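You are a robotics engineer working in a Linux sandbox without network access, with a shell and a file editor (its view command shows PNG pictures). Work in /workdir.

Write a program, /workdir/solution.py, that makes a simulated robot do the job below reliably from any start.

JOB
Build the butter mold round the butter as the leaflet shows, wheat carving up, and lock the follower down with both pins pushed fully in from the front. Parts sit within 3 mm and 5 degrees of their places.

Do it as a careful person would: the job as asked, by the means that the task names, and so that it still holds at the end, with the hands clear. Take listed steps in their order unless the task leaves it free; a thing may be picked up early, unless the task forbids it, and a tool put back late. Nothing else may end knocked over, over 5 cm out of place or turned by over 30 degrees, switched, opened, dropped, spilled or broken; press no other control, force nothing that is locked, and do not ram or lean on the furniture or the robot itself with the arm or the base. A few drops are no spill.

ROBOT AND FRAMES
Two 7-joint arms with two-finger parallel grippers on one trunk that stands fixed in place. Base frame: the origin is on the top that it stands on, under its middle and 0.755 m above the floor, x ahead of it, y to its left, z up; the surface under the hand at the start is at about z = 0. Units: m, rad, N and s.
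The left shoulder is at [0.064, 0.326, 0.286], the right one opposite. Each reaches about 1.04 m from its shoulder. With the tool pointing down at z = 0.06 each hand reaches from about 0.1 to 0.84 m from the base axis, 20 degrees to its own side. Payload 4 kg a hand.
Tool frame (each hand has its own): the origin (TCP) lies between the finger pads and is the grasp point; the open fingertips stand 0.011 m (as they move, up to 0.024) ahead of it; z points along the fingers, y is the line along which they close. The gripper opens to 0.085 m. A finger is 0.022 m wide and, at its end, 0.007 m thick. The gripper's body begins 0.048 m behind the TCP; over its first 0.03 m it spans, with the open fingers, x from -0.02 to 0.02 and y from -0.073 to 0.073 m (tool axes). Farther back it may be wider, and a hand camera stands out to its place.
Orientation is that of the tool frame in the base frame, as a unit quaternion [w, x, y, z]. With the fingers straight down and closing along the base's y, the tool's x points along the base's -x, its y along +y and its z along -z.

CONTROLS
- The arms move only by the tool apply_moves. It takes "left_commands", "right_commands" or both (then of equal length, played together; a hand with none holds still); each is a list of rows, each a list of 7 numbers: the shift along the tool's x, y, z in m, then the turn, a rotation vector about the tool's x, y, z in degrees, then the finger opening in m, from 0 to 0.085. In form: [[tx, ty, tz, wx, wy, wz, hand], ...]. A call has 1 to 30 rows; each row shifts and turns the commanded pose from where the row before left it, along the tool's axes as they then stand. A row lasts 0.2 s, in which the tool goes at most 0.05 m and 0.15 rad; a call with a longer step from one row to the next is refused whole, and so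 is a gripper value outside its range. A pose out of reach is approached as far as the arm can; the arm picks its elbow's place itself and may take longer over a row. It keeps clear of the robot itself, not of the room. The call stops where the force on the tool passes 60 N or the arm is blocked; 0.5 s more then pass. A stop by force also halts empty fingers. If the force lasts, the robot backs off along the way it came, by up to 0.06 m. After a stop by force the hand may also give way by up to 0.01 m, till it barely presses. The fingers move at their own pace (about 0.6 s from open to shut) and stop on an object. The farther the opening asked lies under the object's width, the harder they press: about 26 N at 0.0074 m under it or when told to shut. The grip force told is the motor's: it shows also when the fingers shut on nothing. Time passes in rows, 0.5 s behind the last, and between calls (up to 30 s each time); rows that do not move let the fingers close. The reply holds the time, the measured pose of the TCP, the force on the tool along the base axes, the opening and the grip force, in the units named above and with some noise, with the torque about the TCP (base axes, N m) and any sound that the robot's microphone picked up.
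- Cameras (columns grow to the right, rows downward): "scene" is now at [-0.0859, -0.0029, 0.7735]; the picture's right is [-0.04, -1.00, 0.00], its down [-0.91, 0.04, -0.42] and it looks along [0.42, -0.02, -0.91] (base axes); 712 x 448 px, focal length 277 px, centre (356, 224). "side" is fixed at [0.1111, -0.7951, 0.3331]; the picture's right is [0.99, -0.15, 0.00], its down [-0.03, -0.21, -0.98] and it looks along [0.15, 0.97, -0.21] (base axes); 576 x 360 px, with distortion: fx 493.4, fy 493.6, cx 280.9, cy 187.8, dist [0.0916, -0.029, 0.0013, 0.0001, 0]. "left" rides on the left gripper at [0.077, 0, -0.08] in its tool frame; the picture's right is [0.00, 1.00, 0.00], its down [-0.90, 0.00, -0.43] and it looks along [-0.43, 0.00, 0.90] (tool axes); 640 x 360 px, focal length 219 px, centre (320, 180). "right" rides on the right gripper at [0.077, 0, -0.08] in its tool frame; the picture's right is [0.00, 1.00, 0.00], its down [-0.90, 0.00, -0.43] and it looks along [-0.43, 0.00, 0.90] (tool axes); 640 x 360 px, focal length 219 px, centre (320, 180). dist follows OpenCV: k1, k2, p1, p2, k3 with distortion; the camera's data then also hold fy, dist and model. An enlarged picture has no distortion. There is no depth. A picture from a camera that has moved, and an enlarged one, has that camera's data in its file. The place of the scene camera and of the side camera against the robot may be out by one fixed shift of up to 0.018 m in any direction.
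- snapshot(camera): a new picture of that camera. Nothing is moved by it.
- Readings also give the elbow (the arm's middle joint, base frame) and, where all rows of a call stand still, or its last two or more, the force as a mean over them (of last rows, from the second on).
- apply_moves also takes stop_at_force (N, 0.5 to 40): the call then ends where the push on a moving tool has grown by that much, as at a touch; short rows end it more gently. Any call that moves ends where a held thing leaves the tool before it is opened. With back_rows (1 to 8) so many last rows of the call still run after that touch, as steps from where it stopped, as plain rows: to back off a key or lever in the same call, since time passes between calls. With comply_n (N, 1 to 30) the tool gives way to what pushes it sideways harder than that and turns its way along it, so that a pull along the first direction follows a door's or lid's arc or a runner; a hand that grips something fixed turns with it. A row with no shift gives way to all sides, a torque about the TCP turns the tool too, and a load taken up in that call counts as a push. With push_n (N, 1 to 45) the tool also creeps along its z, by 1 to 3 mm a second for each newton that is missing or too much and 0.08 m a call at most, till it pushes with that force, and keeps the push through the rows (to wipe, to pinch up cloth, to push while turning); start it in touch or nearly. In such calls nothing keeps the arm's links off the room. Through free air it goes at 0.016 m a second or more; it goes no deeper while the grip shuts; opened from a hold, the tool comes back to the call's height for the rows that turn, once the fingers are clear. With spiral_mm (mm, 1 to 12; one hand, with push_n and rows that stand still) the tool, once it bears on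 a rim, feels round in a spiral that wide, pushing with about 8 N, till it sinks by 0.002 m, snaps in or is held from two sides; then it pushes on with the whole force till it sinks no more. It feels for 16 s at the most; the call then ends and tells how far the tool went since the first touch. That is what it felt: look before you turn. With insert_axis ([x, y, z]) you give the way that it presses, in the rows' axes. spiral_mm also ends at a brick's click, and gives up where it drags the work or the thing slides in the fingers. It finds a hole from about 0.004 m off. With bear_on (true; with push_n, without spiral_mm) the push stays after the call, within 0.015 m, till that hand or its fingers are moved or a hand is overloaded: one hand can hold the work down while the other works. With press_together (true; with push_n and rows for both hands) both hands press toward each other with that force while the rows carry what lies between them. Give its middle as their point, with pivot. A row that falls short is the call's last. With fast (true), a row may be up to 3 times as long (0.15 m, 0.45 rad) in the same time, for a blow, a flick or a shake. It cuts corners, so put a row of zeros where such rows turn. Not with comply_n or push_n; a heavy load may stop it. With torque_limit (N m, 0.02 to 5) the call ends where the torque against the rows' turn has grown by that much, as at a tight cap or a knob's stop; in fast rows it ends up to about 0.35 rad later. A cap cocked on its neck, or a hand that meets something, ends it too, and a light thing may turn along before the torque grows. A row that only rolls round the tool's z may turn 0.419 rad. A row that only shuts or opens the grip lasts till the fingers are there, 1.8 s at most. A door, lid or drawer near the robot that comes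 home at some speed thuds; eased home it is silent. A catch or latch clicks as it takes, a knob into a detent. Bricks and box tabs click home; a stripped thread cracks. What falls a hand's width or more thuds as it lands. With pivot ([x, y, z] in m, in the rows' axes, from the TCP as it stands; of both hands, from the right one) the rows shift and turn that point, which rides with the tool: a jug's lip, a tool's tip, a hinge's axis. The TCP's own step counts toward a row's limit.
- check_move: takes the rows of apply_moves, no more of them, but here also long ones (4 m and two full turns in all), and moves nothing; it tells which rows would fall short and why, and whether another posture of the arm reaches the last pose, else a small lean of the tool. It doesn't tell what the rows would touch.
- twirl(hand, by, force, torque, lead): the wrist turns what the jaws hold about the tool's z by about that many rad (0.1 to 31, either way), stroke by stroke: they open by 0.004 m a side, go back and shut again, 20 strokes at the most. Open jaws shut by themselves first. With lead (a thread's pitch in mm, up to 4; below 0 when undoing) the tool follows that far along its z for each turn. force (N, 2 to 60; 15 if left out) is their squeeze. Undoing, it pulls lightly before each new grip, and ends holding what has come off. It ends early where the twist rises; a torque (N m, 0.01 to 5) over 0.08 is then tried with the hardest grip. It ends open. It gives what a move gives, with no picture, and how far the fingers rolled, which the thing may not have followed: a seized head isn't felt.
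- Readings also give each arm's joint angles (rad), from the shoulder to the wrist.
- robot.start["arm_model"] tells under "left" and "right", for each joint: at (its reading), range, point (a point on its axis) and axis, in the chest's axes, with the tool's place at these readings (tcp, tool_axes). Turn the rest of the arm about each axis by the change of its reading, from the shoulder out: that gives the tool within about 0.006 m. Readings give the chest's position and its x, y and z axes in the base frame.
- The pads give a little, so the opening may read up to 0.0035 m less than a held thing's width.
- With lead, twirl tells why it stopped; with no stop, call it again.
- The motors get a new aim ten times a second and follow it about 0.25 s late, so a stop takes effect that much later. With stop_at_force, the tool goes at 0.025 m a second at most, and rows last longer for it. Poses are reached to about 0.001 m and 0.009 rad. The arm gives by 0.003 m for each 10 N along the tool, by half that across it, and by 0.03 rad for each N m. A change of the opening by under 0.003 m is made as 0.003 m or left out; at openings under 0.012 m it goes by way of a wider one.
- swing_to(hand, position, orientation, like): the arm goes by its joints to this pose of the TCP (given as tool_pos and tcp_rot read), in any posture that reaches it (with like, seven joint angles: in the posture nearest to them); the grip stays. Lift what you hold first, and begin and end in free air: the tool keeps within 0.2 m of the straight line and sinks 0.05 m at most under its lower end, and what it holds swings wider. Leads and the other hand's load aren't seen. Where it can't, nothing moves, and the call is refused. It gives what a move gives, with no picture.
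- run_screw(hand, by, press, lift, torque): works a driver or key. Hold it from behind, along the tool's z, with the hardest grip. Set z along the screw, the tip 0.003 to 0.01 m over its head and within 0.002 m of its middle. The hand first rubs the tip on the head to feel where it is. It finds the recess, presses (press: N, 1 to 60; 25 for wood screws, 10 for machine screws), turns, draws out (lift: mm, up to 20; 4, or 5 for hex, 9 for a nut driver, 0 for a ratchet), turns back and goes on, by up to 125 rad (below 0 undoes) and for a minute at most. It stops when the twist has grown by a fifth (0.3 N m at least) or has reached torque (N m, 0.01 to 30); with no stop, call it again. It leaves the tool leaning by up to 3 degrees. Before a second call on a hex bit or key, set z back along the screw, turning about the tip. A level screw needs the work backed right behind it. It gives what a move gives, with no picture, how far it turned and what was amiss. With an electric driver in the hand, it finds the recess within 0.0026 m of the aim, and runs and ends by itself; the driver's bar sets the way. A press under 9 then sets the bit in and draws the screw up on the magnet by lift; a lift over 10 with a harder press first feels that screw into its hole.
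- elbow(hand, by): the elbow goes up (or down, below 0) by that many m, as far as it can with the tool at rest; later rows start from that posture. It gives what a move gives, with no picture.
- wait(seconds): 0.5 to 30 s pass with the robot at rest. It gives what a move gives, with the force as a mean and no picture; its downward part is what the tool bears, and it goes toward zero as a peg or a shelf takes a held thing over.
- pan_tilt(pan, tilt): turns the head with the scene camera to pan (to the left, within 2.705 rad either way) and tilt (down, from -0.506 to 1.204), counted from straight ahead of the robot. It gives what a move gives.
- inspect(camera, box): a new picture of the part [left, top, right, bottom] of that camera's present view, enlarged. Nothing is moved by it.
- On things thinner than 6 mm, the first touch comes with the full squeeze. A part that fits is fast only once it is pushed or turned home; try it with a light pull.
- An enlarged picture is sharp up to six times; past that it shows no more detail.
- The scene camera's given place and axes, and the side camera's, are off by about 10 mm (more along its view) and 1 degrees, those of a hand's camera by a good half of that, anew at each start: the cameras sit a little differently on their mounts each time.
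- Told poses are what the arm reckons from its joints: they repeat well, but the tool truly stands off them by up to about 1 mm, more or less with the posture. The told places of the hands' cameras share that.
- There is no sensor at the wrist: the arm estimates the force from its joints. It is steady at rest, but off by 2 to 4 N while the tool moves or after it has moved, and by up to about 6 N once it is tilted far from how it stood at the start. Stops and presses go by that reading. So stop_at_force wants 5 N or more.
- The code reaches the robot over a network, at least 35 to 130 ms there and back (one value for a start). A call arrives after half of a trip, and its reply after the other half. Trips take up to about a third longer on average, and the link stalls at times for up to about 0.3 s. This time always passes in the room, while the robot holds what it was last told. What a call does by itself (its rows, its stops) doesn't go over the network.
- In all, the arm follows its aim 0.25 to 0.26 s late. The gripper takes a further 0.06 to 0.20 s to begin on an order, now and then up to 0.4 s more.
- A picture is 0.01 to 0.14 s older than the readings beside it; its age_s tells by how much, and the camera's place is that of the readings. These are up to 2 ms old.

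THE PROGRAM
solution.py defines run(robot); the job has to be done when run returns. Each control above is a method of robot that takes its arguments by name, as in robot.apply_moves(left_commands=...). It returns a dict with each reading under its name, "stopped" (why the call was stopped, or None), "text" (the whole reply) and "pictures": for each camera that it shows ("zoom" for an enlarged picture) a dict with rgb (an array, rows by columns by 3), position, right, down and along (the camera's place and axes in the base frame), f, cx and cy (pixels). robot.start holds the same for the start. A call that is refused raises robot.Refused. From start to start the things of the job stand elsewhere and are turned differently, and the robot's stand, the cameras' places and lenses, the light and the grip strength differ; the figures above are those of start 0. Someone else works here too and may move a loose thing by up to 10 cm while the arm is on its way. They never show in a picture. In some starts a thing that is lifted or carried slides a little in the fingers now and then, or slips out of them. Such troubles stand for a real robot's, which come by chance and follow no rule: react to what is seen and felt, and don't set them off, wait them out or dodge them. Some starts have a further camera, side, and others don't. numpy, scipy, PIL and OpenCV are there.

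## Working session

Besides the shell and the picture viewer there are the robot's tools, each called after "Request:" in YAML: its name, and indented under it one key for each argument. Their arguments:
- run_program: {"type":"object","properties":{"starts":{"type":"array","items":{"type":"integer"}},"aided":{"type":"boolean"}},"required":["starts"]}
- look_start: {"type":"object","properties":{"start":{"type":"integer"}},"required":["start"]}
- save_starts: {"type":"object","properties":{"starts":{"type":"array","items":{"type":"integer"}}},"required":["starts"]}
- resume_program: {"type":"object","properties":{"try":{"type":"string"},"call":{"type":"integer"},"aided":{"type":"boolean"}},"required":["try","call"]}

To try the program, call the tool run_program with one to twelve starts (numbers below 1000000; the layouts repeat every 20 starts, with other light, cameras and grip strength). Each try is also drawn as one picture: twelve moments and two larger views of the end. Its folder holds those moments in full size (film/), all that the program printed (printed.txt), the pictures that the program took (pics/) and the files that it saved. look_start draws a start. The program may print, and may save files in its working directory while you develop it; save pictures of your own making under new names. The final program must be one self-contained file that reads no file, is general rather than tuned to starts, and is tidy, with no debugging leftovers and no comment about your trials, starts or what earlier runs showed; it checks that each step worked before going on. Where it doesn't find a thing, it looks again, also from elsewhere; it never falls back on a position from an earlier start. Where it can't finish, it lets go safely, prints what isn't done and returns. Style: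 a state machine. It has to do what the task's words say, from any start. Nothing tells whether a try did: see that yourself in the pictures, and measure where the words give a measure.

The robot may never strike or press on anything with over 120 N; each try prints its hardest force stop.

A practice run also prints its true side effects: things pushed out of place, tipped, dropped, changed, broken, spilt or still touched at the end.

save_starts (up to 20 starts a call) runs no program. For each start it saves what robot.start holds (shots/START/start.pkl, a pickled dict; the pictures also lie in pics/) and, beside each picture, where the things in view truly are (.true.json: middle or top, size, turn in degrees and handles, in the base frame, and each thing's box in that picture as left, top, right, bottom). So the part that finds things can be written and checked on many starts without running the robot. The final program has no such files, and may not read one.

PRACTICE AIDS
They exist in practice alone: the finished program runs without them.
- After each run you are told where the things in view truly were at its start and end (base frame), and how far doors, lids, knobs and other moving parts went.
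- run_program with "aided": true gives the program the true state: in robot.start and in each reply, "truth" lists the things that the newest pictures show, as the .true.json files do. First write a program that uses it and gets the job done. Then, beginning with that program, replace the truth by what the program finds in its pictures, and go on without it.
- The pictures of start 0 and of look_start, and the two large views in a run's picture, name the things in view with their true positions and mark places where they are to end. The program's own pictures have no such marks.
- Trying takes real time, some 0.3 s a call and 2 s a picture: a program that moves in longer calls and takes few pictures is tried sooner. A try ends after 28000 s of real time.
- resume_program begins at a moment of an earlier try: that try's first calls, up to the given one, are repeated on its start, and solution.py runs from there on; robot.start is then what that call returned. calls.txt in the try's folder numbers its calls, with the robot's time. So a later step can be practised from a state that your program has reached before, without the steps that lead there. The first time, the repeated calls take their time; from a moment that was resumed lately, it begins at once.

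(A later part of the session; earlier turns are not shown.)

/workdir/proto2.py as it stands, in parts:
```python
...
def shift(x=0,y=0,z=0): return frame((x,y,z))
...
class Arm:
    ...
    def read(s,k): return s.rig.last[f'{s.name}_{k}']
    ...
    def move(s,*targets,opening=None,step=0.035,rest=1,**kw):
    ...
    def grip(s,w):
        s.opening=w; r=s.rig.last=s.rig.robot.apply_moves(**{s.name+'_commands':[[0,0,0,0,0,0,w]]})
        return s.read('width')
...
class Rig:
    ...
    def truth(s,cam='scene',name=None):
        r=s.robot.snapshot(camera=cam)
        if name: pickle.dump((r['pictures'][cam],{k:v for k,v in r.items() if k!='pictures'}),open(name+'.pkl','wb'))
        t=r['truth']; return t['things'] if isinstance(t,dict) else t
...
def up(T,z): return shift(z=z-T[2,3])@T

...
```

```bash
cd /workdir; cat proto2.py
```

```text
import numpy as np, cv2, pickle
from scipy.spatial.transform import Rotation
np.set_printoptions(precision=1,suppress=True,linewidth=200)
def frame(position=(0,0,0),rotation=None):
    T=np.eye(4); T[:3,3]=position
    if rotation is not None: T[:3,:3]=rotation
    return T
def turn(axis,deg): return frame(rotation=Rotation.from_euler(axis,deg,degrees=True).as_matrix())
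def shift(x=0,y=0,z=0): return frame((x,y,z))
def twist(v): return frame(v[:3],Rotation.from_rotvec(v[3:]).as_matrix())
def untwist(T): return np.r_[T[:3,3],Rotation.from_matrix(T[:3,:3]).as_rotvec()]
def inv(T): return frame(-T[:3,:3].T@T[:3,3],T[:3,:3].T)
def apply(T,P): return np.asarray(P)@T[:3,:3].T+T[:3,3]
DOWN=turn('y',180)
def tip(w): return 0.024-0.0575+np.sqrt(0.0575**2-(w/2-0.0057)**2)
def heading(T):
    R=T[:3,:3]@DOWN[:3,:3].T; return np.degrees(np.arctan2(R[1,0]-R[0,1],R[0,0]+R[1,1]))
class Arm:
    def __init__(s,rig,name):
        s.rig=rig; s.name=name; s.side=1 if name=='left' else -1; s.opening=0.085; s.aim=s.pose
        s.shoulder=np.array([0.06,0.33*s.side,0.286])
    def read(s,k): return s.rig.last[f'{s.name}_{k}']
    @property
    def pose(s):
        q=s.read('tcp_rot'); return frame(s.read('tool_pos'),Rotation.from_quat([*q[1:],q[0]]).as_matrix())
    def azimuth(s,T):
        d=apply(T,[0,0,-0.31])-s.shoulder; return np.degrees(np.arctan2(d[1],d[0]))
    def unwrapped(s,T,near=180):
        a=s.azimuth(T)+s.side*near; return a+(heading(T)-a+180)%360-180
    def path(s,A,B,step,near):
        ya,yb=s.unwrapped(A,near),s.unwrapped(B,160)
        Ta,Tb=turn('z',-ya)@frame(rotation=A[:3,:3]),turn('z',-yb)@frame(rotation=B[:3,:3])
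        lean=untwist(inv(Ta)@Tb)
        n=int(max(1,np.ceil(np.linalg.norm(B[:3,3]-A[:3,3])/step),np.ceil((np.radians(abs(yb-ya))+np.linalg.norm(lean))/0.14)))
        return [shift(*(A[:3,3]+t*(B[:3,3]-A[:3,3])))@turn('z',ya+t*(yb-ya))@Ta@twist(lean*t) for t in np.arange(1,n+1)/n]
    def move(s,*targets,opening=None,step=0.035,rest=1,**kw):
        if opening is not None: s.opening=opening
        poses=[s.aim]; near=180-np.degrees(s.read('joint angles')[6])
        for T in targets: poses+=s.path(poses[-1],T,step,near); near=160
        poses+=[poses[-1]]*rest
        rows=[[*(d:=untwist(inv(a)@b))[:3],*np.degrees(d[3:]),s.opening] for a,b in zip(poses,poses[1:])]
        for i in range(0,len(rows),30):
            r=s.rig.last=s.rig.robot.apply_moves(**{s.name+'_commands':rows[i:i+30]},**kw)
            if r['stopped']: break
        e=untwist(inv(poses[-1])@s.pose)
        if r['stopped'] or np.linalg.norm(e[:3])>0.002 or np.linalg.norm(e[3:])>0.02:
            print('   !',s.name,(r['stopped'] or '')[:90],e*[1e3,1e3,1e3,57,57,57],s.read('force'),s.read('joint angles')); s.aim=s.pose
        else: s.aim=poses[-1]@twist(e*0.4)
        ex=[l for l in r['text'].split('\n') if not l.startswith(('stopped','left','right','chest','head','clock'))]
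        if ex: print('   text',ex)
        return r['stopped']
    def grip(s,w):
        s.opening=w; r=s.rig.last=s.rig.robot.apply_moves(**{s.name+'_commands':[[0,0,0,0,0,0,w]]})
        return s.read('width')
    def park(s): return shift(0.33,0.40*s.side,0.30)@turn('z',90*s.side)@DOWN
    def reach(s,T):
        d=np.linalg.norm(apply(T,[0,0,-0.31])-s.shoulder); rho=s.side*(s.unwrapped(T,160)-s.azimuth(T))
        return min((d-0.245)/0.05,(0.73-d)/0.1,(rho-10)/40,(345-rho)/40,1)
class Rig:
    def __init__(s,robot):
        s.robot=robot; s.last=robot.start; s.arms=[Arm(s,'left'),Arm(s,'right')]
    def truth(s,cam='scene',name=None):
        r=s.robot.snapshot(camera=cam)
        if name: pickle.dump((r['pictures'][cam],{k:v for k,v in r.items() if k!='pictures'}),open(name+'.pkl','wb'))
        t=r['truth']; return t['things'] if isinstance(t,dict) else t
def tpose(t):
    T=shift(*t['centre'])
    if 'pin' in t['name']: return T
    if 5<t['tilt']<20: T=T@turn('y',-t['tilt'])
    return T@turn('z',t['yaw'])@shift(z=-t['size'][2]/2)
def up(T,z): return shift(z=z-T[2,3])@T

def hand_boxes(w):
    t=tip(w)*1000; h=w*500
    half=[(-11,11,h,h+8,t-12,t),(-11,11,h,h+12,t-40,t-8),(-14,14,h,h+22,t-58,t-36),(-8,8,h,h+33,t-62,t-42),(-8,8,h,(h+33+69)/2+2,t-80,t-58),(-8,8,10,69,-95,t-75),(-20,20,0,h+14,-85,t-45)]
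    b=half+[(x0,x1,-y1,-y0,z0,z1) for x0,x1,y0,y1,z0,z1 in half]+[(-38,38,-43,43,-200,-85),(40,100,-46,46,-115,-78)]
    return np.array(b,float).reshape(-1,3,2)/1000
def cloud(boxes,step=0.007):
    out=[]
    for b in boxes:
        g=np.stack(np.meshgrid(*[np.linspace(lo,hi,2+int((hi-lo)/step)) for lo,hi in b],indexing='ij'),-1).reshape(-1,3)
        out.append(g[(np.isclose(g,b[:,0])|np.isclose(g,b[:,1])).sum(1)>=2])
    return np.vstack(out)
def clearance(P,obs):
    c=1
    for T,half in obs:
        q=np.abs(apply(inv(T),P))-half; c=min(c,(np.linalg.norm(np.maximum(q,0),axis=1)+np.minimum(q.max(1),0)).min())
    return c
def run(robot):
    rig=Rig(robot); L,R=rig.arms
    for a in rig.arms:
        a.move(shift(0.33,0.28*a.side,0.34)@DOWN)
        q=a.read('joint angles')
        if abs(q[0])>1.6 or q[6]<0:
            rig.last=robot.swing_to(hand=a.name,position=[0.33,0.28*a.side,0.34],orientation=[0,0,1,0],like=[-0.6,0.3,-1.1,1.8,0.3,1.3,2.6]); a.aim=a.pose
            print('swung',a.read('joint angles'))
        a.move(a.park())
    things=[t for t in rig.truth() if any(k in t['name'] for k in('wheat','wall','worked','follower','pin'))]
    t0=robot.start['truth']; t0=t0['things'] if isinstance(t0,dict) else t0
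    slab=[t for t in t0 if 'slab' in t['name']][0]; S=shift(*slab['centre'][:2],0.038)
    Z90=turn('z',90)
    jobs=[('wheat',S@Z90,0.054,0.002),('short',S@shift(0,-0.057,-0.008),0.012,0.036),('short',S@shift(0,0.057,-0.008),0.012,0.036),
          ('butter',S@shift(z=0.012)@Z90,0.05,0.003),('long',S@shift(0.034,0,-0.008)@Z90,0.012,0.046),('long',S@shift(-0.034,0,-0.008)@Z90,0.012,0.046),
          ('follower',S@shift(z=0.034)@Z90,0.024,0.022),('pin',S@shift(-0.006,0.031,0.049),0.016,-0.012),('pin',S@shift(-0.006,-0.031,0.049),0.016,-0.012)]
    last=None; done=[]
    def show(tag,a,key,T,nm,cam=None):
        c=[t for t in rig.truth(cam or a.name,nm) if key in t['name'] and 'board' not in t['name']]
        if not c: print('  ',tag,'not seen',a.read('width')); return
        t=min(c,key=lambda t:np.linalg.norm(np.array(t['centre'])-T[:3,3]))
        print(f'  {tag:8s} t={rig.last["clock"]} in tool',apply(inv(a.pose),t['centre'])*1000,'world',t['centre'],'yaw',t['yaw'],'tilt',t['tilt'],'w',a.read('width'),a.read('gripper_force'),'F',a.read('force'))
        return t
    def plan(key,t,goal,w,ztip,arms):
        T=tpose(t); opts=[]; P=cloud(hand_boxes(w+0.01))
        obs=[(shift(*u['centre'])@turn('z',u['yaw']),np.array(u['size'])/2) for u in things if u is not t and 'pin' not in u['name']]
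        obs+=[(shift(0.06,y,0.15),np.array([0.05,0.06,0.2])) for y in(0.33,-0.33)]
        for a in arms:
          for dx in {'wheat':(0,.012,-.012,.024,-.024,.033,-.033),'butter':(0,.01,-.01,.02,-.02),'pin':(-0.046,)}.get(key,(0,)):
            for f in ((180,) if key=='pin' else (0,180)):
                for g in ((0,) if key=='pin' else (0,180)):
                    G=shift(x=dx,z=ztip+tip(w))@turn('z',f)@DOWN
                    gl=goal@turn('z',g); c=clearance(apply(T@G,P),obs)
                    opts.append((min(a.reach(T@G),a.reach(gl@G))-0.001*abs(a.unwrapped(T@G,160)-a.unwrapped(gl@G,160))-abs(dx)*10+min(c,0.005)*200,len(opts),a,G,gl,c))
        sc,_,a,G,gl,c=max(opts)
        print(k,key,t['centre'],t['yaw'],a.name,round(sc,2),round(heading(T@G)),round(heading(gl@G)),'dx',G[0,3],'clear',round(c,4))
        return a,G,gl,T
    for k,(key,goal,w,ztip) in enumerate(jobs):
        c=[t for t in things if key in t['name'] and not any(t is d for d in done)]
        t=min(c,key=lambda t:np.linalg.norm(np.array(t['centre'])-S[:3,3])); done.append(t)
        for tries in range(2):
            a,G,gl,T=plan(key,t,goal,w,ztip,rig.arms)
            if last is not None and last is not a: last.move(up(last.aim,0.25),last.park())
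            last=a
            a.move(up(a.aim,max(0.2,a.aim[2,3])),up(T@G,0.2),up(T@G,0.13),opening=w+0.010 if w>0.04 else w+0.016)
            u=show('above',a,key,T,f'{k}_above')
            if u is None: u=show('above',a,key,T,None,'scene')
            if u and np.linalg.norm(np.array(u['centre'])-t['centre'])>0.002: print('  MOVED',t['centre'],u['centre']); t.update(u); continue
            a.move(T@G@shift(z=-0.02)); a.move(T@G,stop_at_force=8)
            a.grip(w-0.003 if key=='butter' else 0)
            show('gripped',a,key,T,None); h0=apply(inv(a.pose),t['centre'])
            st=a.move(shift(z=0.02)@a.aim,step=0.01) or a.move(up(a.aim,0.2))
            u=show('lifted',a,key,a.pose,f'{k}_lifted')
            P=gl@G
            pre=shift(x=-0.092)@P if key=='pin' else shift(z={'wheat':0.012,'short':0.015,'butter':0.05,'long':0.075,'follower':0.032}[key])@P
            if not st:
                st=a.move(up(pre,0.2),shift(z=0.03)@pre)
                u=show('over',a,key,a.pose,f'{k}_over')
            if st or u is None or np.linalg.norm(apply(inv(a.pose),u['centre'])-h0)>0.045:
                print('  DROPPED'); a.grip(0.06); a.move(up(a.aim,0.25),a.park()); u=show('fell',a,key,a.pose,f'{k}_fell','scene')
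                if u and u['tilt']<15: t.update(u); continue
                break
            d=a.pose[:3,:3]@(apply(inv(a.pose),u['centre'])-h0)
            if np.linalg.norm(d)>0.0025: print('  SLID',d*1000); P=shift(*-d)@P; pre=shift(*-d)@pre
            a.move(pre,step=0.01)
            st=a.move(shift(x=0.008)@P if key=='pin' else shift(z=-0.004)@P,step=0.004,stop_at_force=25 if key=='pin' else 8)
            print('  placed off',(a.pose[:3,3]-P[:3,3])*1000)
            show('placed',a,key,gl,f'{k}_placed')
            a.grip(w+0.01); a.move(up(a.aim,0.2))
            u=show('left',a,key,gl,f'{k}_left')
            if u: t.update(u)
            break
    last.move(up(last.aim,0.25),last.park())
```

```bash
cd /workdir; cat vis0.py; cat m1.py; cat m2.py; cat mont.py; cat summ.py
```

```text
import itertools
import cv2
import numpy as np
from scipy.spatial.transform import Rotation
MM=0.001
def unit(v): 
    v=np.asarray(v,float); return v/np.maximum(np.linalg.norm(v,axis=-1,keepdims=True),1e-12)
def frame(position=(0,0,0),rotation=None):
    T=np.eye(4); T[:3,3]=position
    if rotation is not None: T[:3,:3]=rotation
    return T
def turn(axis,deg): return frame(rotation=Rotation.from_euler(axis,deg,degrees=True).as_matrix())
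def shift(x=0,y=0,z=0): return frame((x,y,z))
def twist(v): return frame(v[:3],Rotation.from_rotvec(v[3:]).as_matrix())
def untwist(T): return np.r_[T[:3,3],Rotation.from_matrix(T[:3,:3]).as_rotvec()]
def inv(T): return frame(-T[:3,:3].T@T[:3,3],T[:3,:3].T)
def apply(T,P): return np.asarray(P)@T[:3,:3].T+T[:3,3]
class View:
    def __init__(s,pic,mount=np.eye(4)):
        axes=np.stack([pic['right'],pic['down'],pic['along']],1)
        s.told=frame(pic['position'],Rotation.from_matrix(axes).as_matrix()); s.pose=s.told@mount
        s.f=pic['f']; s.c=np.array([pic['cx'],pic['cy']])-0.5; s.rgb=pic['rgb']
        s.img=cv2.GaussianBlur(np.sqrt(pic['rgb'].astype(np.float32)/255),(0,0),0.6)
    def project(s,P):
        q=(np.asarray(P)-s.pose[:3,3])@s.pose[:3,:3]
        return s.c+s.f*q[...,:2]/np.maximum(q[...,2:],1e-4)
    def inside(s,uv,m=3): return (uv[...,0]>m)&(uv[...,1]>m)&(uv[...,0]<s.rgb.shape[1]-1-m)&(uv[...,1]<s.rgb.shape[0]-1-m)
    def sample(s,img,uv):
        uv=uv.astype(np.float32); sh=uv.shape[:-1]; uv=uv.reshape(sh[0],-1,2)
        return cv2.remap(img,uv[...,0],uv[...,1],cv2.INTER_LINEAR,borderMode=cv2.BORDER_REPLICATE).reshape(*sh,*img.shape[2:])
def carve(adds,cuts=()):
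    allb=np.array(list(adds)+list(cuts),float).reshape(-1,3,2)
    grid=[np.unique(allb[:,a]) for a in range(3)]
    mid=np.stack(np.meshgrid(*[(g[1:]+g[:-1])/2 for g in grid],indexing='ij'),-1)
    ins=lambda b:((mid>b[:,0])&(mid<b[:,1])).all(-1)
    full=np.zeros(mid.shape[:3],bool)
    for b in allb[:len(adds)]: full|=ins(b)
    for b in allb[len(adds):]: full&=~ins(b)
    boxes=[[[grid[a][i[a]],grid[a][i[a]+1]] for a in range(3)] for i in np.argwhere(full)]
    pad=np.pad(full,1); edges=[]
    for a in range(3):
        b,c=(a+1)%3,(a+2)%3; cells=pad.transpose(a,b,c)[1:-1].astype(int)
        count=cells[:,1:,1:]+cells[:,:-1,1:]+cells[:,1:,:-1]+cells[:,:-1,:-1]
        for j,k in itertools.product(range(len(grid[b])),range(len(grid[c]))):
            steps=np.diff(np.r_[0,count[:,j,k]==1,0].astype(int))
            for i0,i1 in zip(np.flatnonzero(steps==1),np.flatnonzero(steps==-1)):
                e=np.zeros((2,3)); e[:,a]=grid[a][[i0,i1]]; e[:,b]=grid[b][j]; e[:,c]=grid[c][k]; edges.append(e)
    return np.array(boxes)*MM,np.array(edges)*MM
def blocked(P,eye,boxes,gap=0.0006):
    d=eye-P; L=np.linalg.norm(d,axis=1,keepdims=True); d=d/L; d=np.where(np.abs(d)<1e-9,1e-9,d)
    t=(boxes[None]-P[:,None,:,None])/d[:,None,:,None]
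    near,far=t.min(-1).max(-1),t.max(-1).min(-1)
    return ((far>np.maximum(near,gap)+1e-5)&(near<L)).any(1)
def samples(edges,step):
    P,D,I=[],[],[]
    for i,(a,b) in enumerate(edges):
        L=np.linalg.norm(b-a); n=max(1,int(L/step)); t=(np.arange(n)+1)/(n+1)
        P.append(a+t[:,None]*(b-a)); D.append(np.tile((b-a)/L,(n,1))); I+= [i]*n
    return np.vstack(P),np.vstack(D),np.array(I)
def find(view,P,D,reach):
    uv=view.project(P); t=unit(view.project(P+D*1e-4)-uv); n=t[:,::-1]*[1,-1]
    r=int(np.ceil(reach))+2; off=np.arange(-r,r+1.)
    pts=uv[:,None,None]+off[None,:,None,None]*n[:,None,None]+np.arange(-2,3.)[None,None,:,None]*t[:,None,None]
    prof=view.sample(view.img,pts).mean(2)
    g=np.linalg.norm(prof[:,2:]-prof[:,:-2],axis=-1)/2; off=off[1:-1]
    a,b,c=g[:,:-2],g[:,1:-1],g[:,2:]
    peak=(b>a)&(b>=c)&(b>0.004)
    pos=off[1:-1]+0.5*(a-c)/np.minimum(a-2*b+c,-1e-9)
    score=np.where(peak,np.sqrt(b)*np.exp(-0.5*(pos/(0.6*reach))**2),0)
    k=score.argmax(1); i=np.arange(len(P))
    return uv,n,pos[i,k],np.where(score[i,k]>0,b[i,k],0)
def fit(model,T,views,sigma,reaches=(16,10,6,4,3,2.5),occ=(),step=0.003):
    boxes,edges=model; P0,D0,I0=samples(edges,step); T0=T
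    W=np.diag(1/np.array(sigma,float)**2)
    for reach in reaches:
        data=[]
        for v in views:
            P=apply(T,P0); ok=v.inside(v.project(P))&~blocked(P0,apply(inv(T),v.pose[:3,3]),boxes)
            for To,bo in occ: ok&=~blocked(apply(inv(To),P),apply(inv(To),v.pose[:3,3]),bo)
            uv,n,d,g=find(v,P[ok],D0[ok]@T[:3,:3].T,reach); k=g>0
            data.append((v,P0[ok][k],uv[k]+d[k,None]*n[k],n[k],np.minimum(g[k]/0.02,1),I0[ok][k]))
        for it in range(5):
            H=W.copy(); g=-W@untwist(inv(T0)@T); res=[]
            for v,P,q,n,w,I in data:
                uv=v.project(apply(T,P)); r=((q-uv)*n).sum(1)
                J=np.stack([((v.project(apply(T@twist(e*1e-5),P))-uv)*n).sum(1)/1e-5 for e in np.eye(6)],1)
                ww=w/(1+(r/(0.2*reach))**2)**2/(0.3*reach)**2
                H+=J.T@(J*ww[:,None]); g+=J.T@(ww*r); res.append(r)
            T=T@twist(np.linalg.solve(H,g))
    return T,data,res
def draw(view,model,T,data=None,k=2,gain=1.3):
    im=cv2.resize(np.clip(view.rgb[...,::-1]*gain,0,255).astype(np.uint8),None,fx=k,fy=k,interpolation=cv2.INTER_CUBIC)
    P0,D0,I0=samples(model[1],0.001); ok=~blocked(P0,apply(inv(T),view.pose[:3,3]),model[0])
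    for u in view.project(apply(T,P0[ok])):
        if np.abs(u).max()<5000: cv2.circle(im,tuple(np.round((u+0.5)*k-0.5).astype(int).tolist()),0,(0,255,0))
    if data is not None:
        for u in data[2]: cv2.circle(im,tuple(np.round((u+0.5)*k-0.5).astype(int).tolist()),1,(0,0,255))
    return im
from vis0 import *
from meas import load
np.set_printoptions(precision=2,suppress=True,linewidth=160)
def sym(x0,x1,y0,y1,z0,z1): return [(*sorted((sx*x0,sx*x1)),*sorted((sy*y0,sy*y1)),z0,z1) for sx in(1,-1) for sy in (1,-1)]
H=26
slab=carve([(-66,66,-105,105,-H,0)],[(27.5,40.5,-90.5,90.5,-8,0),(-40.5,-27.5,-90.5,90.5,-8,0),(-54.5,54.5,50.5,63.5,-8,0),(-54.5,54.5,-63.5,-50.5,-8,0)])
top=(slab[0],np.array([e for e in slab[1] if (e[:,2]==0).all()]))
if __name__=='__main__':
  for n in ['r5_0','r5','r4_0','s1_0','s2_0']:
    v=View(load(n)); T=shift(0.265,0.03,0.032 if n[0]=='r' else 0.036)
    T,data,res=fit(top,T,[v],[0.01]*3+[0.02]*3,reaches=(24,16,12,8,6,4,3,2.5))
    print(n,untwist(T)*[1e3,1e3,1e3,57.3,57.3,57.3],len(res[0]),np.median(np.abs(res[0])))
    cv2.imwrite(f'v/f_{n}.png',draw(v,slab,T,data[0]))
from m1 import *
def edge_report(model,T,v,data,res):
    _,P,q,n,w,I=data
    for i in np.unique(I):
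        m=I==i
        if m.sum()<3: continue
        e=model[1][i]*1000; ax=np.argmax(np.abs(e[1]-e[0])); out=[]
        for a in range(3):
            if a==ax: continue
            d=np.zeros(3); d[a]=1e-4
            J=((v.project(apply(T,P[m]+d))-v.project(apply(T,P[m])))*n[m]).sum(1)*10
            out.append('xyz'[a]+f'={e[0,a]:.1f}{np.median(res[m]/J):+.2f}' if abs(np.median(J))>0.5 else 'xyz'[a]+f'={e[0,a]:.1f}')
        print('  along','xyz'[ax],e[:,ax],*out,m.sum())
def ortho(v,T,A,B,O,ra,rb,res=0.2,gain=1.4,grid=5):
    a=np.arange(ra[0],ra[1]+1e-9,res); b=np.arange(rb[0],rb[1]+1e-9,res)
    P=(np.array(O)+a[None,:,None]*np.array(A)+b[:,None,None]*np.array(B))*MM
    uv=v.project(apply(T,P)).astype(np.float32)
    im=cv2.remap(np.ascontiguousarray(v.rgb[...,::-1]),uv[...,0],uv[...,1],cv2.INTER_CUBIC)
    im=np.clip(im*gain,0,255).astype(np.uint8)
    for x in np.arange(np.ceil(ra[0]/grid)*grid,ra[1],grid):
        i=int(round((x-ra[0])/res)); cv2.line(im,(i,0),(i,8),(0,255,255))
        if x%(2*grid)==0: cv2.putText(im,f'{x:.0f}',(i-8,20),0,0.35,(0,255,255))
        for y in np.arange(np.ceil(rb[0]/grid)*grid,rb[1],grid):
            j=int(round((y-rb[0])/res)); cv2.circle(im,(i,j),1,(255,0,0),-1)
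    for y in np.arange(np.ceil(rb[0]/grid)*grid,rb[1],grid):
        j=int(round((y-rb[0])/res)); cv2.line(im,(0,j),(8,j),(0,255,255))
        if y%(2*grid)==0: cv2.putText(im,f'{y:.0f}',(10,j+4),0,0.35,(0,255,255))
    return im
if __name__=='__main__':
    from mont import mont
    v=View(load('r5_0')); T=shift(0.270,0.0267,0.027)
    T,data,res=fit(top,T,[v],[0.01]*3+[0.02]*3,reaches=(6,4,3,2.5))
    edge_report(top,T,v,data[0],res[0])
    o1=ortho(v,T,[0,1,0],[0,0,-1],[40.5,0,0],(-100,0),(-10,20),0.1)
    long_=carve([(-90,90,-6,6,0,68)],[(50.5,63.5,-7,7,-1,34),(-63.5,-50.5,-7,7,-1,34)])
    v=View(load('r1_0')); T=shift(0.335,-0.188,0.001)@turn('z',90)
    T,data,res=fit(long_,T,[v],[0.01]*3+[0.01]*3,reaches=(10,8,6,4,3,2.5))
    print(untwist(T)*[1e3,1e3,1e3,57.3,57.3,57.3]); edge_report(long_,T,v,data[0],res[0])
    o2=ortho(v,T,[1,0,0],[0,0,-1],[0,6,0],(-100,100),(-80,10))
    v=View(load('r1_1'))
    o3=ortho(v,T,[1,0,0],[0,0,-1],[0,6,0],(0,100),(-75,5),0.1)
    mont([o1,o2,o3],'v/a.png',1)
import cv2,numpy as np,sys
def mont(files,out,cols=2,gain=1.0,scale=1.0):
    ims=[cv2.imread(f) if isinstance(f,str) else f for f in files]
    H=max(i.shape[0] for i in ims);W=max(i.shape[1] for i in ims)
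    ims=[cv2.copyMakeBorder(i,0,H-i.shape[0],0,W-i.shape[1],cv2.BORDER_CONSTANT) for i in ims]
    while len(ims)%cols: ims.append(np.zeros_like(ims[0]))
    m=np.vstack([np.hstack(ims[i:i+cols]) for i in range(0,len(ims),cols)])
    if gain!=1: m=np.clip(m*gain,0,255).astype(np.uint8)
    if scale!=1: m=cv2.resize(m,None,fx=scale,fy=scale,interpolation=cv2.INTER_AREA if scale<1 else cv2.INTER_CUBIC)
    cv2.imwrite(out,m)
if __name__=='__main__': mont(sys.argv[2:],sys.argv[1])
import json,glob,pickle
import numpy as np
for s in range(20):
    seen={}
    for f in glob.glob(f'shots/{s}/pics/*.true.json'):
        for t in json.load(open(f))['things']:
            if 'centre' not in t or 'size' not in t:
                print('   ODD',t); continue
            seen[(t['name'],tuple(t['centre']))]=t
    d=pickle.load(open(f'shots/{s}/start.pkl','rb'))
    b=[t for t in seen.values() if 'board' in t['name']][0]
    print('==',s,len(d['pictures']),d['left_tool_pos'],d['right_tool_pos'],d['head pan, tilt'],'board',b['centre'],b['yaw'], 'f',[ (k,v['f'],v['rgb'].shape[:2]) for k,v in d['pictures'].items()])
    print('    ',' | '.join(f"{k[0].split()[-2][:4] if ' ' in k[0] else k[0][:4]} {np.round(np.array(k[1])[:2]-b['centre'][:2],3).tolist()} {seen[k]['yaw']:.0f}{' tilt'+str(seen[k]['tilt']) if seen[k]['tilt'] not in (0,90) else ''}" for k in sorted(seen) if 'cand' not in k[0] and 'board' not in k[0]))
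```

```bash
cd /workdir; cat runs/009_start27/printed.txt | cut -c1-260; ls runs/009_start27 runs/009_start27/film; cat meas.py
```

```text
0 wheat [0.225, 0.18, 0.018] -90.0 right 2.0 -90 -90 dx 0.0 clear 0.0175
  above    t=16.2 in tool [  0.7   0.5 111. ] world [0.225, 0.18, 0.018] yaw -90.0 tilt 0 w 0.064 0.1 F [0.6, 0.9, 2.5]
   ! right stopped in row 2 (right hand): the force on the tool changed by as much as was asked; the  [-0.6  1.7 -7.9 -0.3  0.   0.2] [-1.1, 0.6, 4.9] [-1.578, -0.909, -2.515, 1.501, -0.609, 0.93, 0.817]
  gripped  t=20.7 in tool [-5.7 14.7 30.1] world [0.241, 0.176, 0.018] yaw -91.0 tilt 0 w 0.0 26.9 F [-2.5, -0.4, 14.4]
   ! right stopped in row 3 (right hand): the held thing left the tool; the commanded pose is now the [ 0.2  0.2  0.2  0.3 -0.   0.2] [0.3, 3.0, 0.2] [-1.573, -0.883, -2.496, 1.484, -0.595, 0.977, 0.805]
  lifted   t=21.7 in tool [-3.5 14.1 43.6] world [0.241, 0.176, 0.018] yaw -91.0 tilt 0 w 0.0 29.6 F [0.3, 3.0, 0.2]
  DROPPED
  fell     t=28.3 in tool [577.7 -87.6 279.6] world [0.241, 0.176, 0.018] yaw -91.0 tilt 0 w 0.0595 0.0 F [0.4, 1.0, 2.3]
0 wheat [0.241, 0.176, 0.018] -91.0 right 2.0 -91 -90 dx 0.0 clear 0.008
  above    t=33.4 in tool [  0.5  -0.7 112.1] world [0.241, 0.176, 0.018] yaw -91.0 tilt 0 w 0.0637 0.0 F [0.0, 0.3, 2.2]
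  gripped  t=38.0 in tool [ 0.4  0.  16.1] world [0.241, 0.176, 0.018] yaw -91.0 tilt 0 w 0.0541 36.5 F [-0.9, 1.0, 2.4]
  lifted   t=41.0 in tool [ 0.6 -0.4 15.9] world [0.241, 0.176, 0.184] yaw -91.0 tilt 0 w 0.0541 36.8 F [-0.1, -0.4, 1.9]
  over     t=44.1 in tool [ 0.3 -1.1 22.1] world [0.263, -0.071, 0.079] yaw -90.0 tilt 0 w 0.0541 35.9 F [1.1, 1.8, 1.6]
  SLID [-1.1 -0.  -6. ]
   ! right stopped in row 5 (right hand): the force on the tool changed by as much as was asked; the  [ 0.2 -0.3 -4.1  0.   0.2 -0. ] [-0.7, 0.2, 4.2] [-1.775, -0.579, -2.41, 2.197, -0.696, 0.607, 1.449]
  placed off [-0.3  0.2  0.1]
  placed   t=47.1 in tool [-0.3 -0.8 22. ] world [0.265, -0.07, 0.044] yaw -90.0 tilt 0 w 0.0541 36.0 F [-0.7, 0.2, 4.2]
  left     t=49.7 in tool [ -0.4  -0.7 155.8] world [0.265, -0.07, 0.044] yaw -90.0 tilt 0 w 0.064 0.1 F [-0.3, 1.1, 2.1]
1 short [0.355, 0.15, 0.046] 0.0 right 2.0 180 180 dx 0.0 clear 0.0145
  above    t=54.0 in tool [ 0.   0.2 83.3] world [0.355, 0.15, 0.046] yaw 0.0 tilt 0 w 0.0281 0.1 F [-0.6, 1.0, 0.8]
  gripped  t=57.9 in tool [ 0.1  0.  26.1] world [0.355, 0.15, 0.046] yaw 0.0 tilt 0 w 0.012 36.4 F [-0.3, 1.7, 3.5]
  lifted   t=61.0 in tool [-0.1  0.  25.8] world [0.355, 0.15, 0.174] yaw 0.0 tilt 0 w 0.012 36.6 F [0.9, 2.0, 1.1]
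  over     t=64.1 in tool [-0.4 -0.3 25.6] world [0.265, -0.127, 0.109] yaw 0.0 tilt 0 w 0.012 36.6 F [1.0, 0.3, 3.2]
   ! right stopped in row 6 (right hand): the force on the tool changed by as much as was asked; the  [ 0.8 -0.2 -3.7  0.1  0.  -0.1] [0.5, 1.6, 3.4] [-1.59, -0.627, -1.957, 2.293, -0.867, 0.796, 0.246]
  placed off [ 0.8  0.2 -0.3]
  placed   t=67.2 in tool [ 0.2  0.3 25.7] world [0.266, -0.127, 0.064] yaw 0.0 tilt 0 w 0.012 36.6 F [0.5, 1.6, 3.4]
  left     t=69.8 in tool [ -0.5   0.6 135.9] world [0.265, -0.127, 0.064] yaw 0.0 tilt 0 w 0.0221 0.1 F [-0.1, 1.4, 1.0]
2 short [0.355, 0.215, 0.046] 0.0 right 2.0 180 180 dx 0.0 clear 0.0596
  above    t=73.7 in tool [-0.3  0.5 84.1] world [0.355, 0.215, 0.046] yaw 0.0 tilt 0 w 0.0281 0.1 F [-0.6, 0.5, 2.4]
  gripped  t=77.7 in tool [-0.6  0.1 26.2] world [0.355, 0.215, 0.046] yaw 0.0 tilt 0 w 0.012 37.1 F [1.4, 1.3, 3.3]
  lifted   t=80.7 in tool [ 0.4 -0.  44.9] world [0.356, 0.215, 0.155] yaw 0.0 tilt 3 w 0.012 36.3 F [0.1, 1.0, 1.0]
  over     t=83.5 in tool [ 0.  -0.3 44.2] world [0.265, -0.013, 0.091] yaw 0.0 tilt 3 w 0.012 37.5 F [-0.5, 0.2, 0.8]
  SLID [  0.6   0.3 -18. ]
   ! right stopped in row 6 (right hand): the force on the tool changed by as much as was asked; the  [-0.3 -0.5 -6.9 -0.  -0.5 -0. ] [0.2, 2.1, 0.1] [-1.419, -0.756, -1.932, 1.995, -0.85, 1.03, -0.094]
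  placed off [-0.3  0.5  2.9]
  placed   t=86.4 in tool [ 0.3  0.2 44.9] world [0.264, -0.013, 0.066] yaw 0.0 tilt 2 w 0.012 36.8 F [0.2, 2.1, 0.1]
  left     t=89.0 in tool [  0.7  -0.3 135.8] world [0.264, -0.013, 0.064] yaw 0.0 tilt 0 w 0.0221 0.0 F [0.6, 1.1, 3.1]
3 butter [0.388, -0.005, 0.023] -90.0 right 1.8 -90 -90 dx -0.02 clear 0.014
  above    t=93.3 in tool [-20.2  -0.4 107.3] world [0.388, -0.005, 0.023] yaw -90.0 tilt 0 w 0.0601 0.1 F [0.2, -0.7, 2.5]
  gripped  t=97.2 in tool [-20.4  -0.6  12.9] world [0.388, -0.005, 0.023] yaw -90.0 tilt 0 w 0.0481 4.0 F [0.0, 1.2, 4.9]
  lifted   t=100.5 in tool [-20.3  -0.5  13.2] world [0.388, -0.005, 0.188] yaw -90.0 tilt 0 w 0.0481 3.4 F [2.1, 0.9, 1.6]
  over     t=102.5 in tool [-20.   -0.1  12.8] world [0.265, -0.07, 0.141] yaw -90.0 tilt 0 w 0.0481 3.7 F [-0.2, 0.5, 1.5]
   ! right  [ 0.9  0.6 -3.2 -0.2  0.   0.1] [-1.6, -0.4, 6.5] [-1.73, -0.588, -2.398, 2.138, -0.661, 0.656, 1.365]
  placed off [ 0.6  0.9 -0.8]
  placed   t=107.7 in tool [-20.9  -0.6  11.9] world [0.265, -0.07, 0.061] yaw -90.0 tilt 0 w 0.0484 4.5 F [-1.6, -0.4, 6.5]
   ! right  [-1.4 -0.   2.9  0.1  0.1  0.1] [0.4, -0.6, 1.3] [-1.511, -0.354, -2.168, 1.967, -0.347, 0.997, 1.079]
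  left     t=111.3 in tool [-19.7  -0.7 136.1] world [0.265, -0.07, 0.061] yaw -90.0 tilt 0 w 0.0601 0.0 F [0.4, -0.6, 1.3]
4 long [0.33, -0.285, 0.046] -90.0 right 1.97 -90 -90 dx 0.0 clear 0.0252
  above    t=114.2 in tool [-0.6 -1.2 83.7] world [0.33, -0.285, 0.046] yaw -90.0 tilt 0 w 0.0281 0.0 F [-0.1, 0.7, 1.1]
  gripped  t=118.0 in tool [-0.4 -0.2 36. ] world [0.33, -0.285, 0.046] yaw -90.0 tilt 0 w 0.012 37.3 F [0.3, 2.3, 4.0]
  lifted   t=120.8 in tool [-0.4 -0.2 36. ] world [0.33, -0.285, 0.164] yaw -90.0 tilt 0 w 0.012 36.9 F [1.1, 0.1, 0.6]
  over     t=123.2 in tool [-0.5 -0.5 35.9] world [0.298, -0.07, 0.169] yaw -90.0 tilt 0 w 0.012 36.9 F [-1.1, -0.1, -1.1]
   ! right stopped in row 21 (right hand): the force on the tool changed by as much as was asked; the [-0.1  0.6 -4.2  0.1  0.2 -0.2] [-1.7, 2.0, 3.5] [-1.777, -0.555, -2.302, 2.091, -0.614, 0.757, 1.438]
  placed off [ 0.6 -0.1  0.2]
  placed   t=129.5 in tool [-1.1 -0.6 36.2] world [0.299, -0.071, 0.064] yaw -90.0 tilt 0 w 0.012 36.2 F [-1.7, 2.0, 3.5]
  left     t=131.9 in tool [ -1.8  -0.7 136.6] world [0.299, -0.071, 0.064] yaw -90.0 tilt 0 w 0.0221 0.0 F [0.8, 2.0, 1.7]
5 long [0.395, -0.285, 0.046] -90.0 right 2.0 -90 -90 dx 0.0 clear 0.0797
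  above    t=135.0 in tool [ 0.7  1.  83.8] world [0.395, -0.285, 0.046] yaw -90.0 tilt 0 w 0.0281 0.0 F [1.5, -0.4, 1.7]
  gripped  t=138.7 in tool [ 0.5 -0.4 36. ] world [0.394, -0.285, 0.046] yaw -90.0 tilt 0 w 0.012 37.0 F [0.9, 1.0, 1.6]
  lifted   t=141.5 in tool [ 0.5 -0.7 35.7] world [0.394, -0.285, 0.164] yaw -90.0 tilt 0 w 0.012 37.1 F [0.4, 0.9, -0.9]
  over     t=144.2 in tool [-0.5  0.1 40. ] world [0.232, -0.069, 0.165] yaw -90.0 tilt 0 w 0.012 36.5 F [-0.8, -0.4, -0.9]
  SLID [-0.5 -1.  -4. ]
   ! right stopped in row 19 (right hand): the force on the tool changed by as much as was asked; the [ -0.1   0.6 -10.7  -0.   -0.2   0.2] [-0.9, 0.5, 2.1] [-1.562, -0.461, -2.271, 2.199, -0.543, 0.712, 1.236]
  placed off [ 0.6 -0.1  6.7]
  placed   t=150.0 in tool [ 0.2 -0.1 39.7] world [0.232, -0.069, 0.071] yaw -90.0 tilt 0 w 0.012 36.6 F [-0.9, 0.5, 2.1]
  left     t=152.4 in tool [ -0.6  -0.9 135.8] world [0.231, -0.07, 0.064] yaw -90.0 tilt 0 w 0.0221 0.1 F [1.3, -0.2, 1.1]
6 follower [0.3, 0.085, 0.039] 0.0 right 1.81 180 -90 dx 0.0 clear 0.0045
  above    t=156.7 in tool [-0.1  0.5 90.9] world [0.3, 0.085, 0.039] yaw 0.0 tilt 0 w 0.04 0.0 F [0.9, 1.0, 2.0]
  gripped  t=160.6 in tool [-0.1  0.1 18.9] world [0.3, 0.085, 0.039] yaw 0.0 tilt 0 w 0.0237 37.2 F [-0.2, 0.1, 3.9]
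  lifted   t=163.4 in tool [-0.1 -0.5 18.9] world [0.3, 0.085, 0.181] yaw 0.0 tilt 0 w 0.0237 36.7 F [0.0, -0.1, 1.0]
  over     t=166.9 in tool [-0.1 -0.9 19. ] world [0.265, -0.071, 0.161] yaw 90.0 tilt 0 w 0.0237 37.0 F [-1.1, 0.7, 2.8]
   ! right stopped in row 11 (right hand): the force on the tool changed by as much as was asked; the [ 0.6  0.5 -3.8  0.2  0.1 -0.2] [-2.0, 0.8, 4.5] [-1.649, -0.483, -2.258, 2.135, -0.55, 0.766, 1.319]
  placed off [ 0.5  0.6 -0.2]
  placed   t=171.4 in tool [ 0.4 -0.4 19.5] world [0.265, -0.069, 0.098] yaw 90.0 tilt 0 w 0.0237 37.0 F [-2.0, 0.8, 4.5]
  left     t=173.8 in tool [  0.5  -0.4 100.3] world [0.265, -0.069, 0.099] yaw 90.0 tilt 0 w 0.0343 0.0 F [-0.7, 0.0, 0.3]
7 pin [0.236, -0.24, 0.03] -90.0 left 1.54 180 180 dx -0.046 clear 0.0292
  above    t=183.0 in tool [ 45.5  -0.9 101.2] world [0.236, -0.24, 0.03] yaw -90.0 tilt 90 w 0.0317 0.0 F [-0.1, 0.5, 0.9]
  gripped  t=186.8 in tool [45.7 -0.2 12.7] world [0.236, -0.24, 0.03] yaw -90.0 tilt 90 w 0.0156 36.3 F [-0.5, 0.1, 1.7]
  lifted   t=189.8 in tool [45.2 -0.  12.4] world [0.235, -0.24, 0.188] yaw -90.0 tilt 90 w 0.0156 36.5 F [0.7, -1.5, 1.9]
  over     t=192.6 in tool [45.9 -0.3 12.6] world [0.166, -0.039, 0.116] yaw -90.0 tilt 90 w 0.0156 36.8 F [-0.9, 0.8, 1.5]
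   ! left  [-5.9  0.3 -0.2 -0.  -0.7  0.2] [-12.4, 0.6, 4.1] [0.873, 0.55, -0.405, 1.944, 0.304, 0.71, -1.454]
  placed off [ 2.1 -0.3  0.2]
  placed   t=199.8 in tool [45.1 -0.5 12.7] world [0.26, -0.039, 0.086] yaw -90.0 tilt 90 w 0.0156 36.6 F [-12.4, 0.6, 4.1]
   ! left  [ 4.8  0.2  0.7 -0.1  0.8 -0.5] [-0.4, 0.0, 0.8] [0.819, 0.382, -0.461, 1.805, 0.199, 0.998, -1.361]
  left     t=202.6 in tool [ 32.9  -1.6 113.3] world [0.253, -0.038, 0.086] yaw -90.0 tilt 90 w 0.0265 0.0 F [-0.4, 0.0, 0.8]
8 pin [0.236, -0.315, 0.03] -90.0 left 1.23 180 180 dx -0.046 clear 0.042
  above    t=205.9 in tool [ 47.4   0.4 100.2] world [0.236, -0.315, 0.03] yaw -90.0 tilt 90 w 0.0325 0.0 F [-0.4, 0.2, 1.5]
  gripped  t=209.8 in tool [46.7  0.6 11.6] world [0.236, -0.315, 0.03] yaw -90.0 tilt 90 w 0.0161 36.9 F [0.3, 0.8, 2.8]
  lifted   t=212.7 in tool [46.6  0.4 11.5] world [0.236, -0.315, 0.188] yaw -90.0 tilt 90 w 0.0161 36.5 F [-0.5, -0.5, 1.7]
  over     t=215.5 in tool [46.1  0.7 11.7] world [0.167, -0.101, 0.117] yaw -90.0 tilt 90 w 0.0161 37.2 F [0.1, -1.1, 1.8]
   ! left  [-11.6   1.2  -1.5  -0.3  -0.9   0.5] [-16.7, 1.5, 8.1] [0.953, 0.642, -0.41, 1.752, 0.312, 0.812, -1.499]
  placed off [-3.6 -1.2  1.5]
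  placed   t=222.9 in tool [46.8 -0.6 11.8] world [0.256, -0.102, 0.088] yaw -90.0 tilt 91 w 0.0156 37.3 F [-16.7, 1.5, 8.1]
   ! left  [ 8.9 -0.4  2.1  0.1  0.9 -0.8] [0.0, 0.5, 1.9] [0.922, 0.501, -0.442, 1.62, 0.236, 1.07, -1.435]
  left     t=225.7 in tool [ 40.7  -0.1 111.8] world [0.259, -0.102, 0.086] yaw -89.0 tilt 90 w 0.0265 0.1 F [0.0, 0.5, 1.9]
   ! left  [ 0.3 -1.4 -2.3 -0.2 -0.3  0.2] [0.4, -1.4, 1.0] [0.649, -0.101, 0.829, 1.943, 0.084, 1.269, 1.723]
runs/009_start27:
0_above.pkl
0_fell.pkl
0_left.pkl
0_lifted.pkl
0_over.pkl
0_placed.pkl
1_above.pkl
1_left.pkl
1_lifted.pkl
1_over.pkl
1_placed.pkl
2_above.pkl
2_left.pkl
2_lifted.pkl
2_over.pkl
2_placed.pkl
3_above.pkl
3_left.pkl
3_lifted.pkl
3_over.pkl
3_placed.pkl
4_above.pkl
4_left.pkl
4_lifted.pkl
4_over.pkl
4_placed.pkl
5_above.pkl
5_left.pkl
5_lifted.pkl
5_over.pkl
5_placed.pkl
6_above.pkl
6_left.pkl
6_lifted.pkl
6_over.pkl
6_placed.pkl
7_above.pkl
7_left.pkl
7_lifted.pkl
7_over.pkl
7_placed.pkl
8_above.pkl
8_left.pkl
8_lifted.pkl
8_over.pkl
8_placed.pkl
calls.txt
film
film.png
pics
printed.txt
solution.py

runs/009_start27/film:
00_0s.png
01_16s.png
02_28s.png
03_46s.png
04_66s.png
05_85s.png
06_99s.png
07_117s.png
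08_138s.png
09_167s.png
10_200s.png
11_230s.png
import numpy as np, cv2, pickle
from scipy.spatial.transform import Rotation as Rot
from scipy.optimize import least_squares
from lib0 import *
def load(n,run='003_start0'): return pickle.load(open(f'/workdir/runs/{run}/{n}.pkl','rb'))
def cam(pic,e=np.zeros(6)):
    R=np.stack([pic['right'],pic['down'],pic['along']],1); U,_,V=np.linalg.svd(R); R=U@V
    return pic['position']+R@e[:3], R@Rot.from_rotvec(e[3:]).as_matrix()
def proj(pic,P,e=np.zeros(6)):
    c,R=cam(pic,e); d=(np.array(P)-c)@R
    return np.stack([pic['cx']+pic['f']*d[...,0]/d[...,2],pic['cy']+pic['f']*d[...,1]/d[...,2]],-1)
def ortho(pic,O,A,B,ra,rb,res=0.00025,e=np.zeros(6),grid=0.01,gain=1.4):
    a=np.arange(ra[0],ra[1]+1e-9,res); b=np.arange(rb[0],rb[1]+1e-9,res)
    P=np.array(O)+a[None,:,None]*np.array(A)+b[:,None,None]*np.array(B)
    uv=proj(pic,P,e).astype(np.float32)-0.5
    im=cv2.remap(np.ascontiguousarray(pic['rgb'][...,::-1]),uv[...,0],uv[...,1],cv2.INTER_CUBIC)
    im=np.clip(im*gain,0,255).astype(np.uint8)
    if grid:
        for x in np.arange(np.ceil(ra[0]/grid)*grid,ra[1],grid):
            i=int(round((x-ra[0])/res)); cv2.line(im,(i,0),(i,8),(0,255,255)); cv2.putText(im,f'{x*1000:.0f}',(i-8,20),0,0.33,(0,255,255))
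            for y in np.arange(np.ceil(rb[0]/grid)*grid,rb[1],grid):
                j=int(round((y-rb[0])/res)); cv2.circle(im,(i,j),1,(0,0,255),-1)
        for y in np.arange(np.ceil(rb[0]/grid)*grid,rb[1],grid):
            j=int(round((y-rb[0])/res)); cv2.line(im,(0,j),(8,j),(0,255,255)); cv2.putText(im,f'{y*1000:.0f}',(10,j+4),0,0.33,(0,255,255))
    return im
```

View /workdir/start0/pics/000_scene.png

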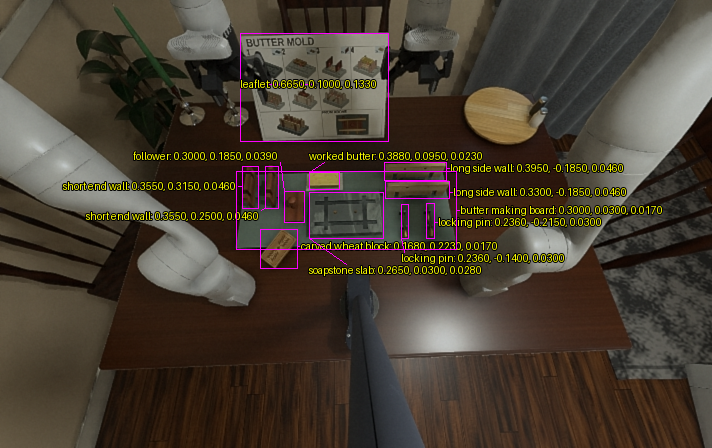

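```bash
cd /workdir; grep -n -A12 "^7 pin" runs/009_start4/printed.txt | cut -c1-230; tail -45 runs/009_start4/calls.txt | cut -c1-150
```

```text
67:7 pin [0.236, -0.14, 0.03] -90.0 left 1.54 180 180 dx -0.046 clear 0.0292
68-  above    t=175.5 in tool [ 45.9   0.2 100.6] world [0.236, -0.14, 0.03] yaw -90.0 tilt 90 w 0.032 0.1 F [0.7, 1.3, 1.2]
69-  gripped  t=179.2 in tool [45.2 -0.3 11.9] world [0.236, -0.14, 0.03] yaw -90.0 tilt 90 w 0.0156 23.8 F [1.9, 1.0, 2.5]
70-  lifted   t=182.2 in tool [45.8 -0.2 12.1] world [0.236, -0.14, 0.189] yaw -90.0 tilt 90 w 0.0156 23.7 F [0.6, 0.1, -0.1]
71-  over     t=184.9 in tool [45.1  0.2 11.5] world [0.166, 0.061, 0.117] yaw -90.0 tilt 90 w 0.0156 24.4 F [-0.3, 0.0, 0.1]
72-  placed off [ 6.7  0.8 -0.9]
73-  placed   t=192.1 in tool [45.4 -0.2 11.8] world [0.265, 0.062, 0.086] yaw -90.0 tilt 90 w 0.0156 24.0 F [-3.0, 0.2, 0.4]
74-  left     t=194.7 in tool [ 41.9  -1.8 114. ] world [0.263, 0.063, 0.086] yaw -91.0 tilt 90 w 0.0265 0.0 F [0.2, -1.0, 0.1]
75-8 pin [0.236, -0.215, 0.03] -90.0 left 1.54 180 180 dx -0.046 clear 0.0437
76-  above    t=197.9 in tool [45.7  0.3 99.9] world [0.236, -0.215, 0.03] yaw -90.0 tilt 90 w 0.0325 0.0 F [1.7, -0.5, -0.1]
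77-  gripped  t=201.8 in tool [46.  -0.1 11.7] world [0.236, -0.215, 0.03] yaw -90.0 tilt 90 w 0.0156 23.5 F [-0.3, 0.4, 0.0]
78-  lifted   t=204.5 in tool [46.   0.  11.9] world [0.236, -0.215, 0.188] yaw -90.0 tilt 90 w 0.0156 23.7 F [0.8, 0.5, -0.3]
79-  over     t=207.3 in tool [45.8 -0.5 11.6] world [0.167, 0.0, 0.117] yaw -90.0 tilt 90 w 0.0156 24.4 F [0.5, 0.6, 1.8]
118 156.1 s snapshot
119 159.5 s apply_moves
120 159.5 s snapshot
121 160.9 s apply_moves
122 163.4 s apply_moves
123 163.5 s snapshot
124 165.3 s apply_moves
125 166.6 s apply_moves
126 166.7 s snapshot
127 170.4 s apply_moves
128 175.5 s apply_moves
129 175.6 s snapshot
130 176.7 s apply_moves
131 178.2 s apply_moves
132 179.2 s apply_moves
133 179.2 s snapshot
134 180.6 s apply_moves
135 182.2 s apply_moves
136 182.2 s snapshot
137 184.9 s apply_moves
138 185.0 s snapshot
139 186.4 s apply_moves
140 192.1 s apply_moves
141 192.2 s snapshot
142 193.3 s apply_moves
143 194.7 s apply_moves
144 194.7 s snapshot
145 197.9 s apply_moves
146 197.9 s snapshot
147 199.1 s apply_moves
148 200.6 s apply_moves
149 201.8 s apply_moves
150 201.8 s snapshot
151 203.0 s apply_moves
152 204.5 s apply_moves
153 204.6 s snapshot
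154 207.3 s apply_moves
155 207.3 s snapshot
156 208.7 s apply_moves
157 214.5 s apply_moves
158 214.5 s snapshot
159 215.5 s apply_moves
160 216.8 s apply_moves
161 216.9 s snapshot
162 220.7 s apply_moves
```

```bash
cd /workdir; sed '/^def run(robot)/,$d' proto2.py > base2.py; cat base2.py > solution.py; cat >> solution.py <<'EOF'
def run(robot):
    rig=Rig(robot); L,R=rig.arms; L.opening=0
    def state(tag):
        th=rig.truth('left')+rig.truth('scene'); seen={}
        for t in th:
            if any(k in t['name'] for k in('slab','long','pin','follower')) and abs(t['centre'][1]-0.03)<0.06: seen[(t['name'][:4],tuple(t['centre']))]=t
        print(tag,np.array(L.read('tool_pos'))*1000,L.read('force'),' '.join(f"{k[0]}{np.round(np.array(k[1])*1000).astype(int).tolist()}y{t['yaw']:.0f}t{t['tilt']}" for k,t in sorted(seen.items())))
    state('pre')
    x0=L.aim.copy()
    for d in (10,20,30,45,60,70,74,78,81,84,87,90,92,94,96):
        L.move(shift(x=d/1000)@x0,step=0.004,rest=2)
        state(d)
    L.move(shift(x=0.092)@x0,step=0.004,rest=2); state('back')
    L.grip(0.03); state('open')
    L.move(shift(x=-0.02)@L.aim,step=0.01); state('away')
    L.move(up(L.aim,0.2)); state('up')
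EOF
```

```text
(no output)
```

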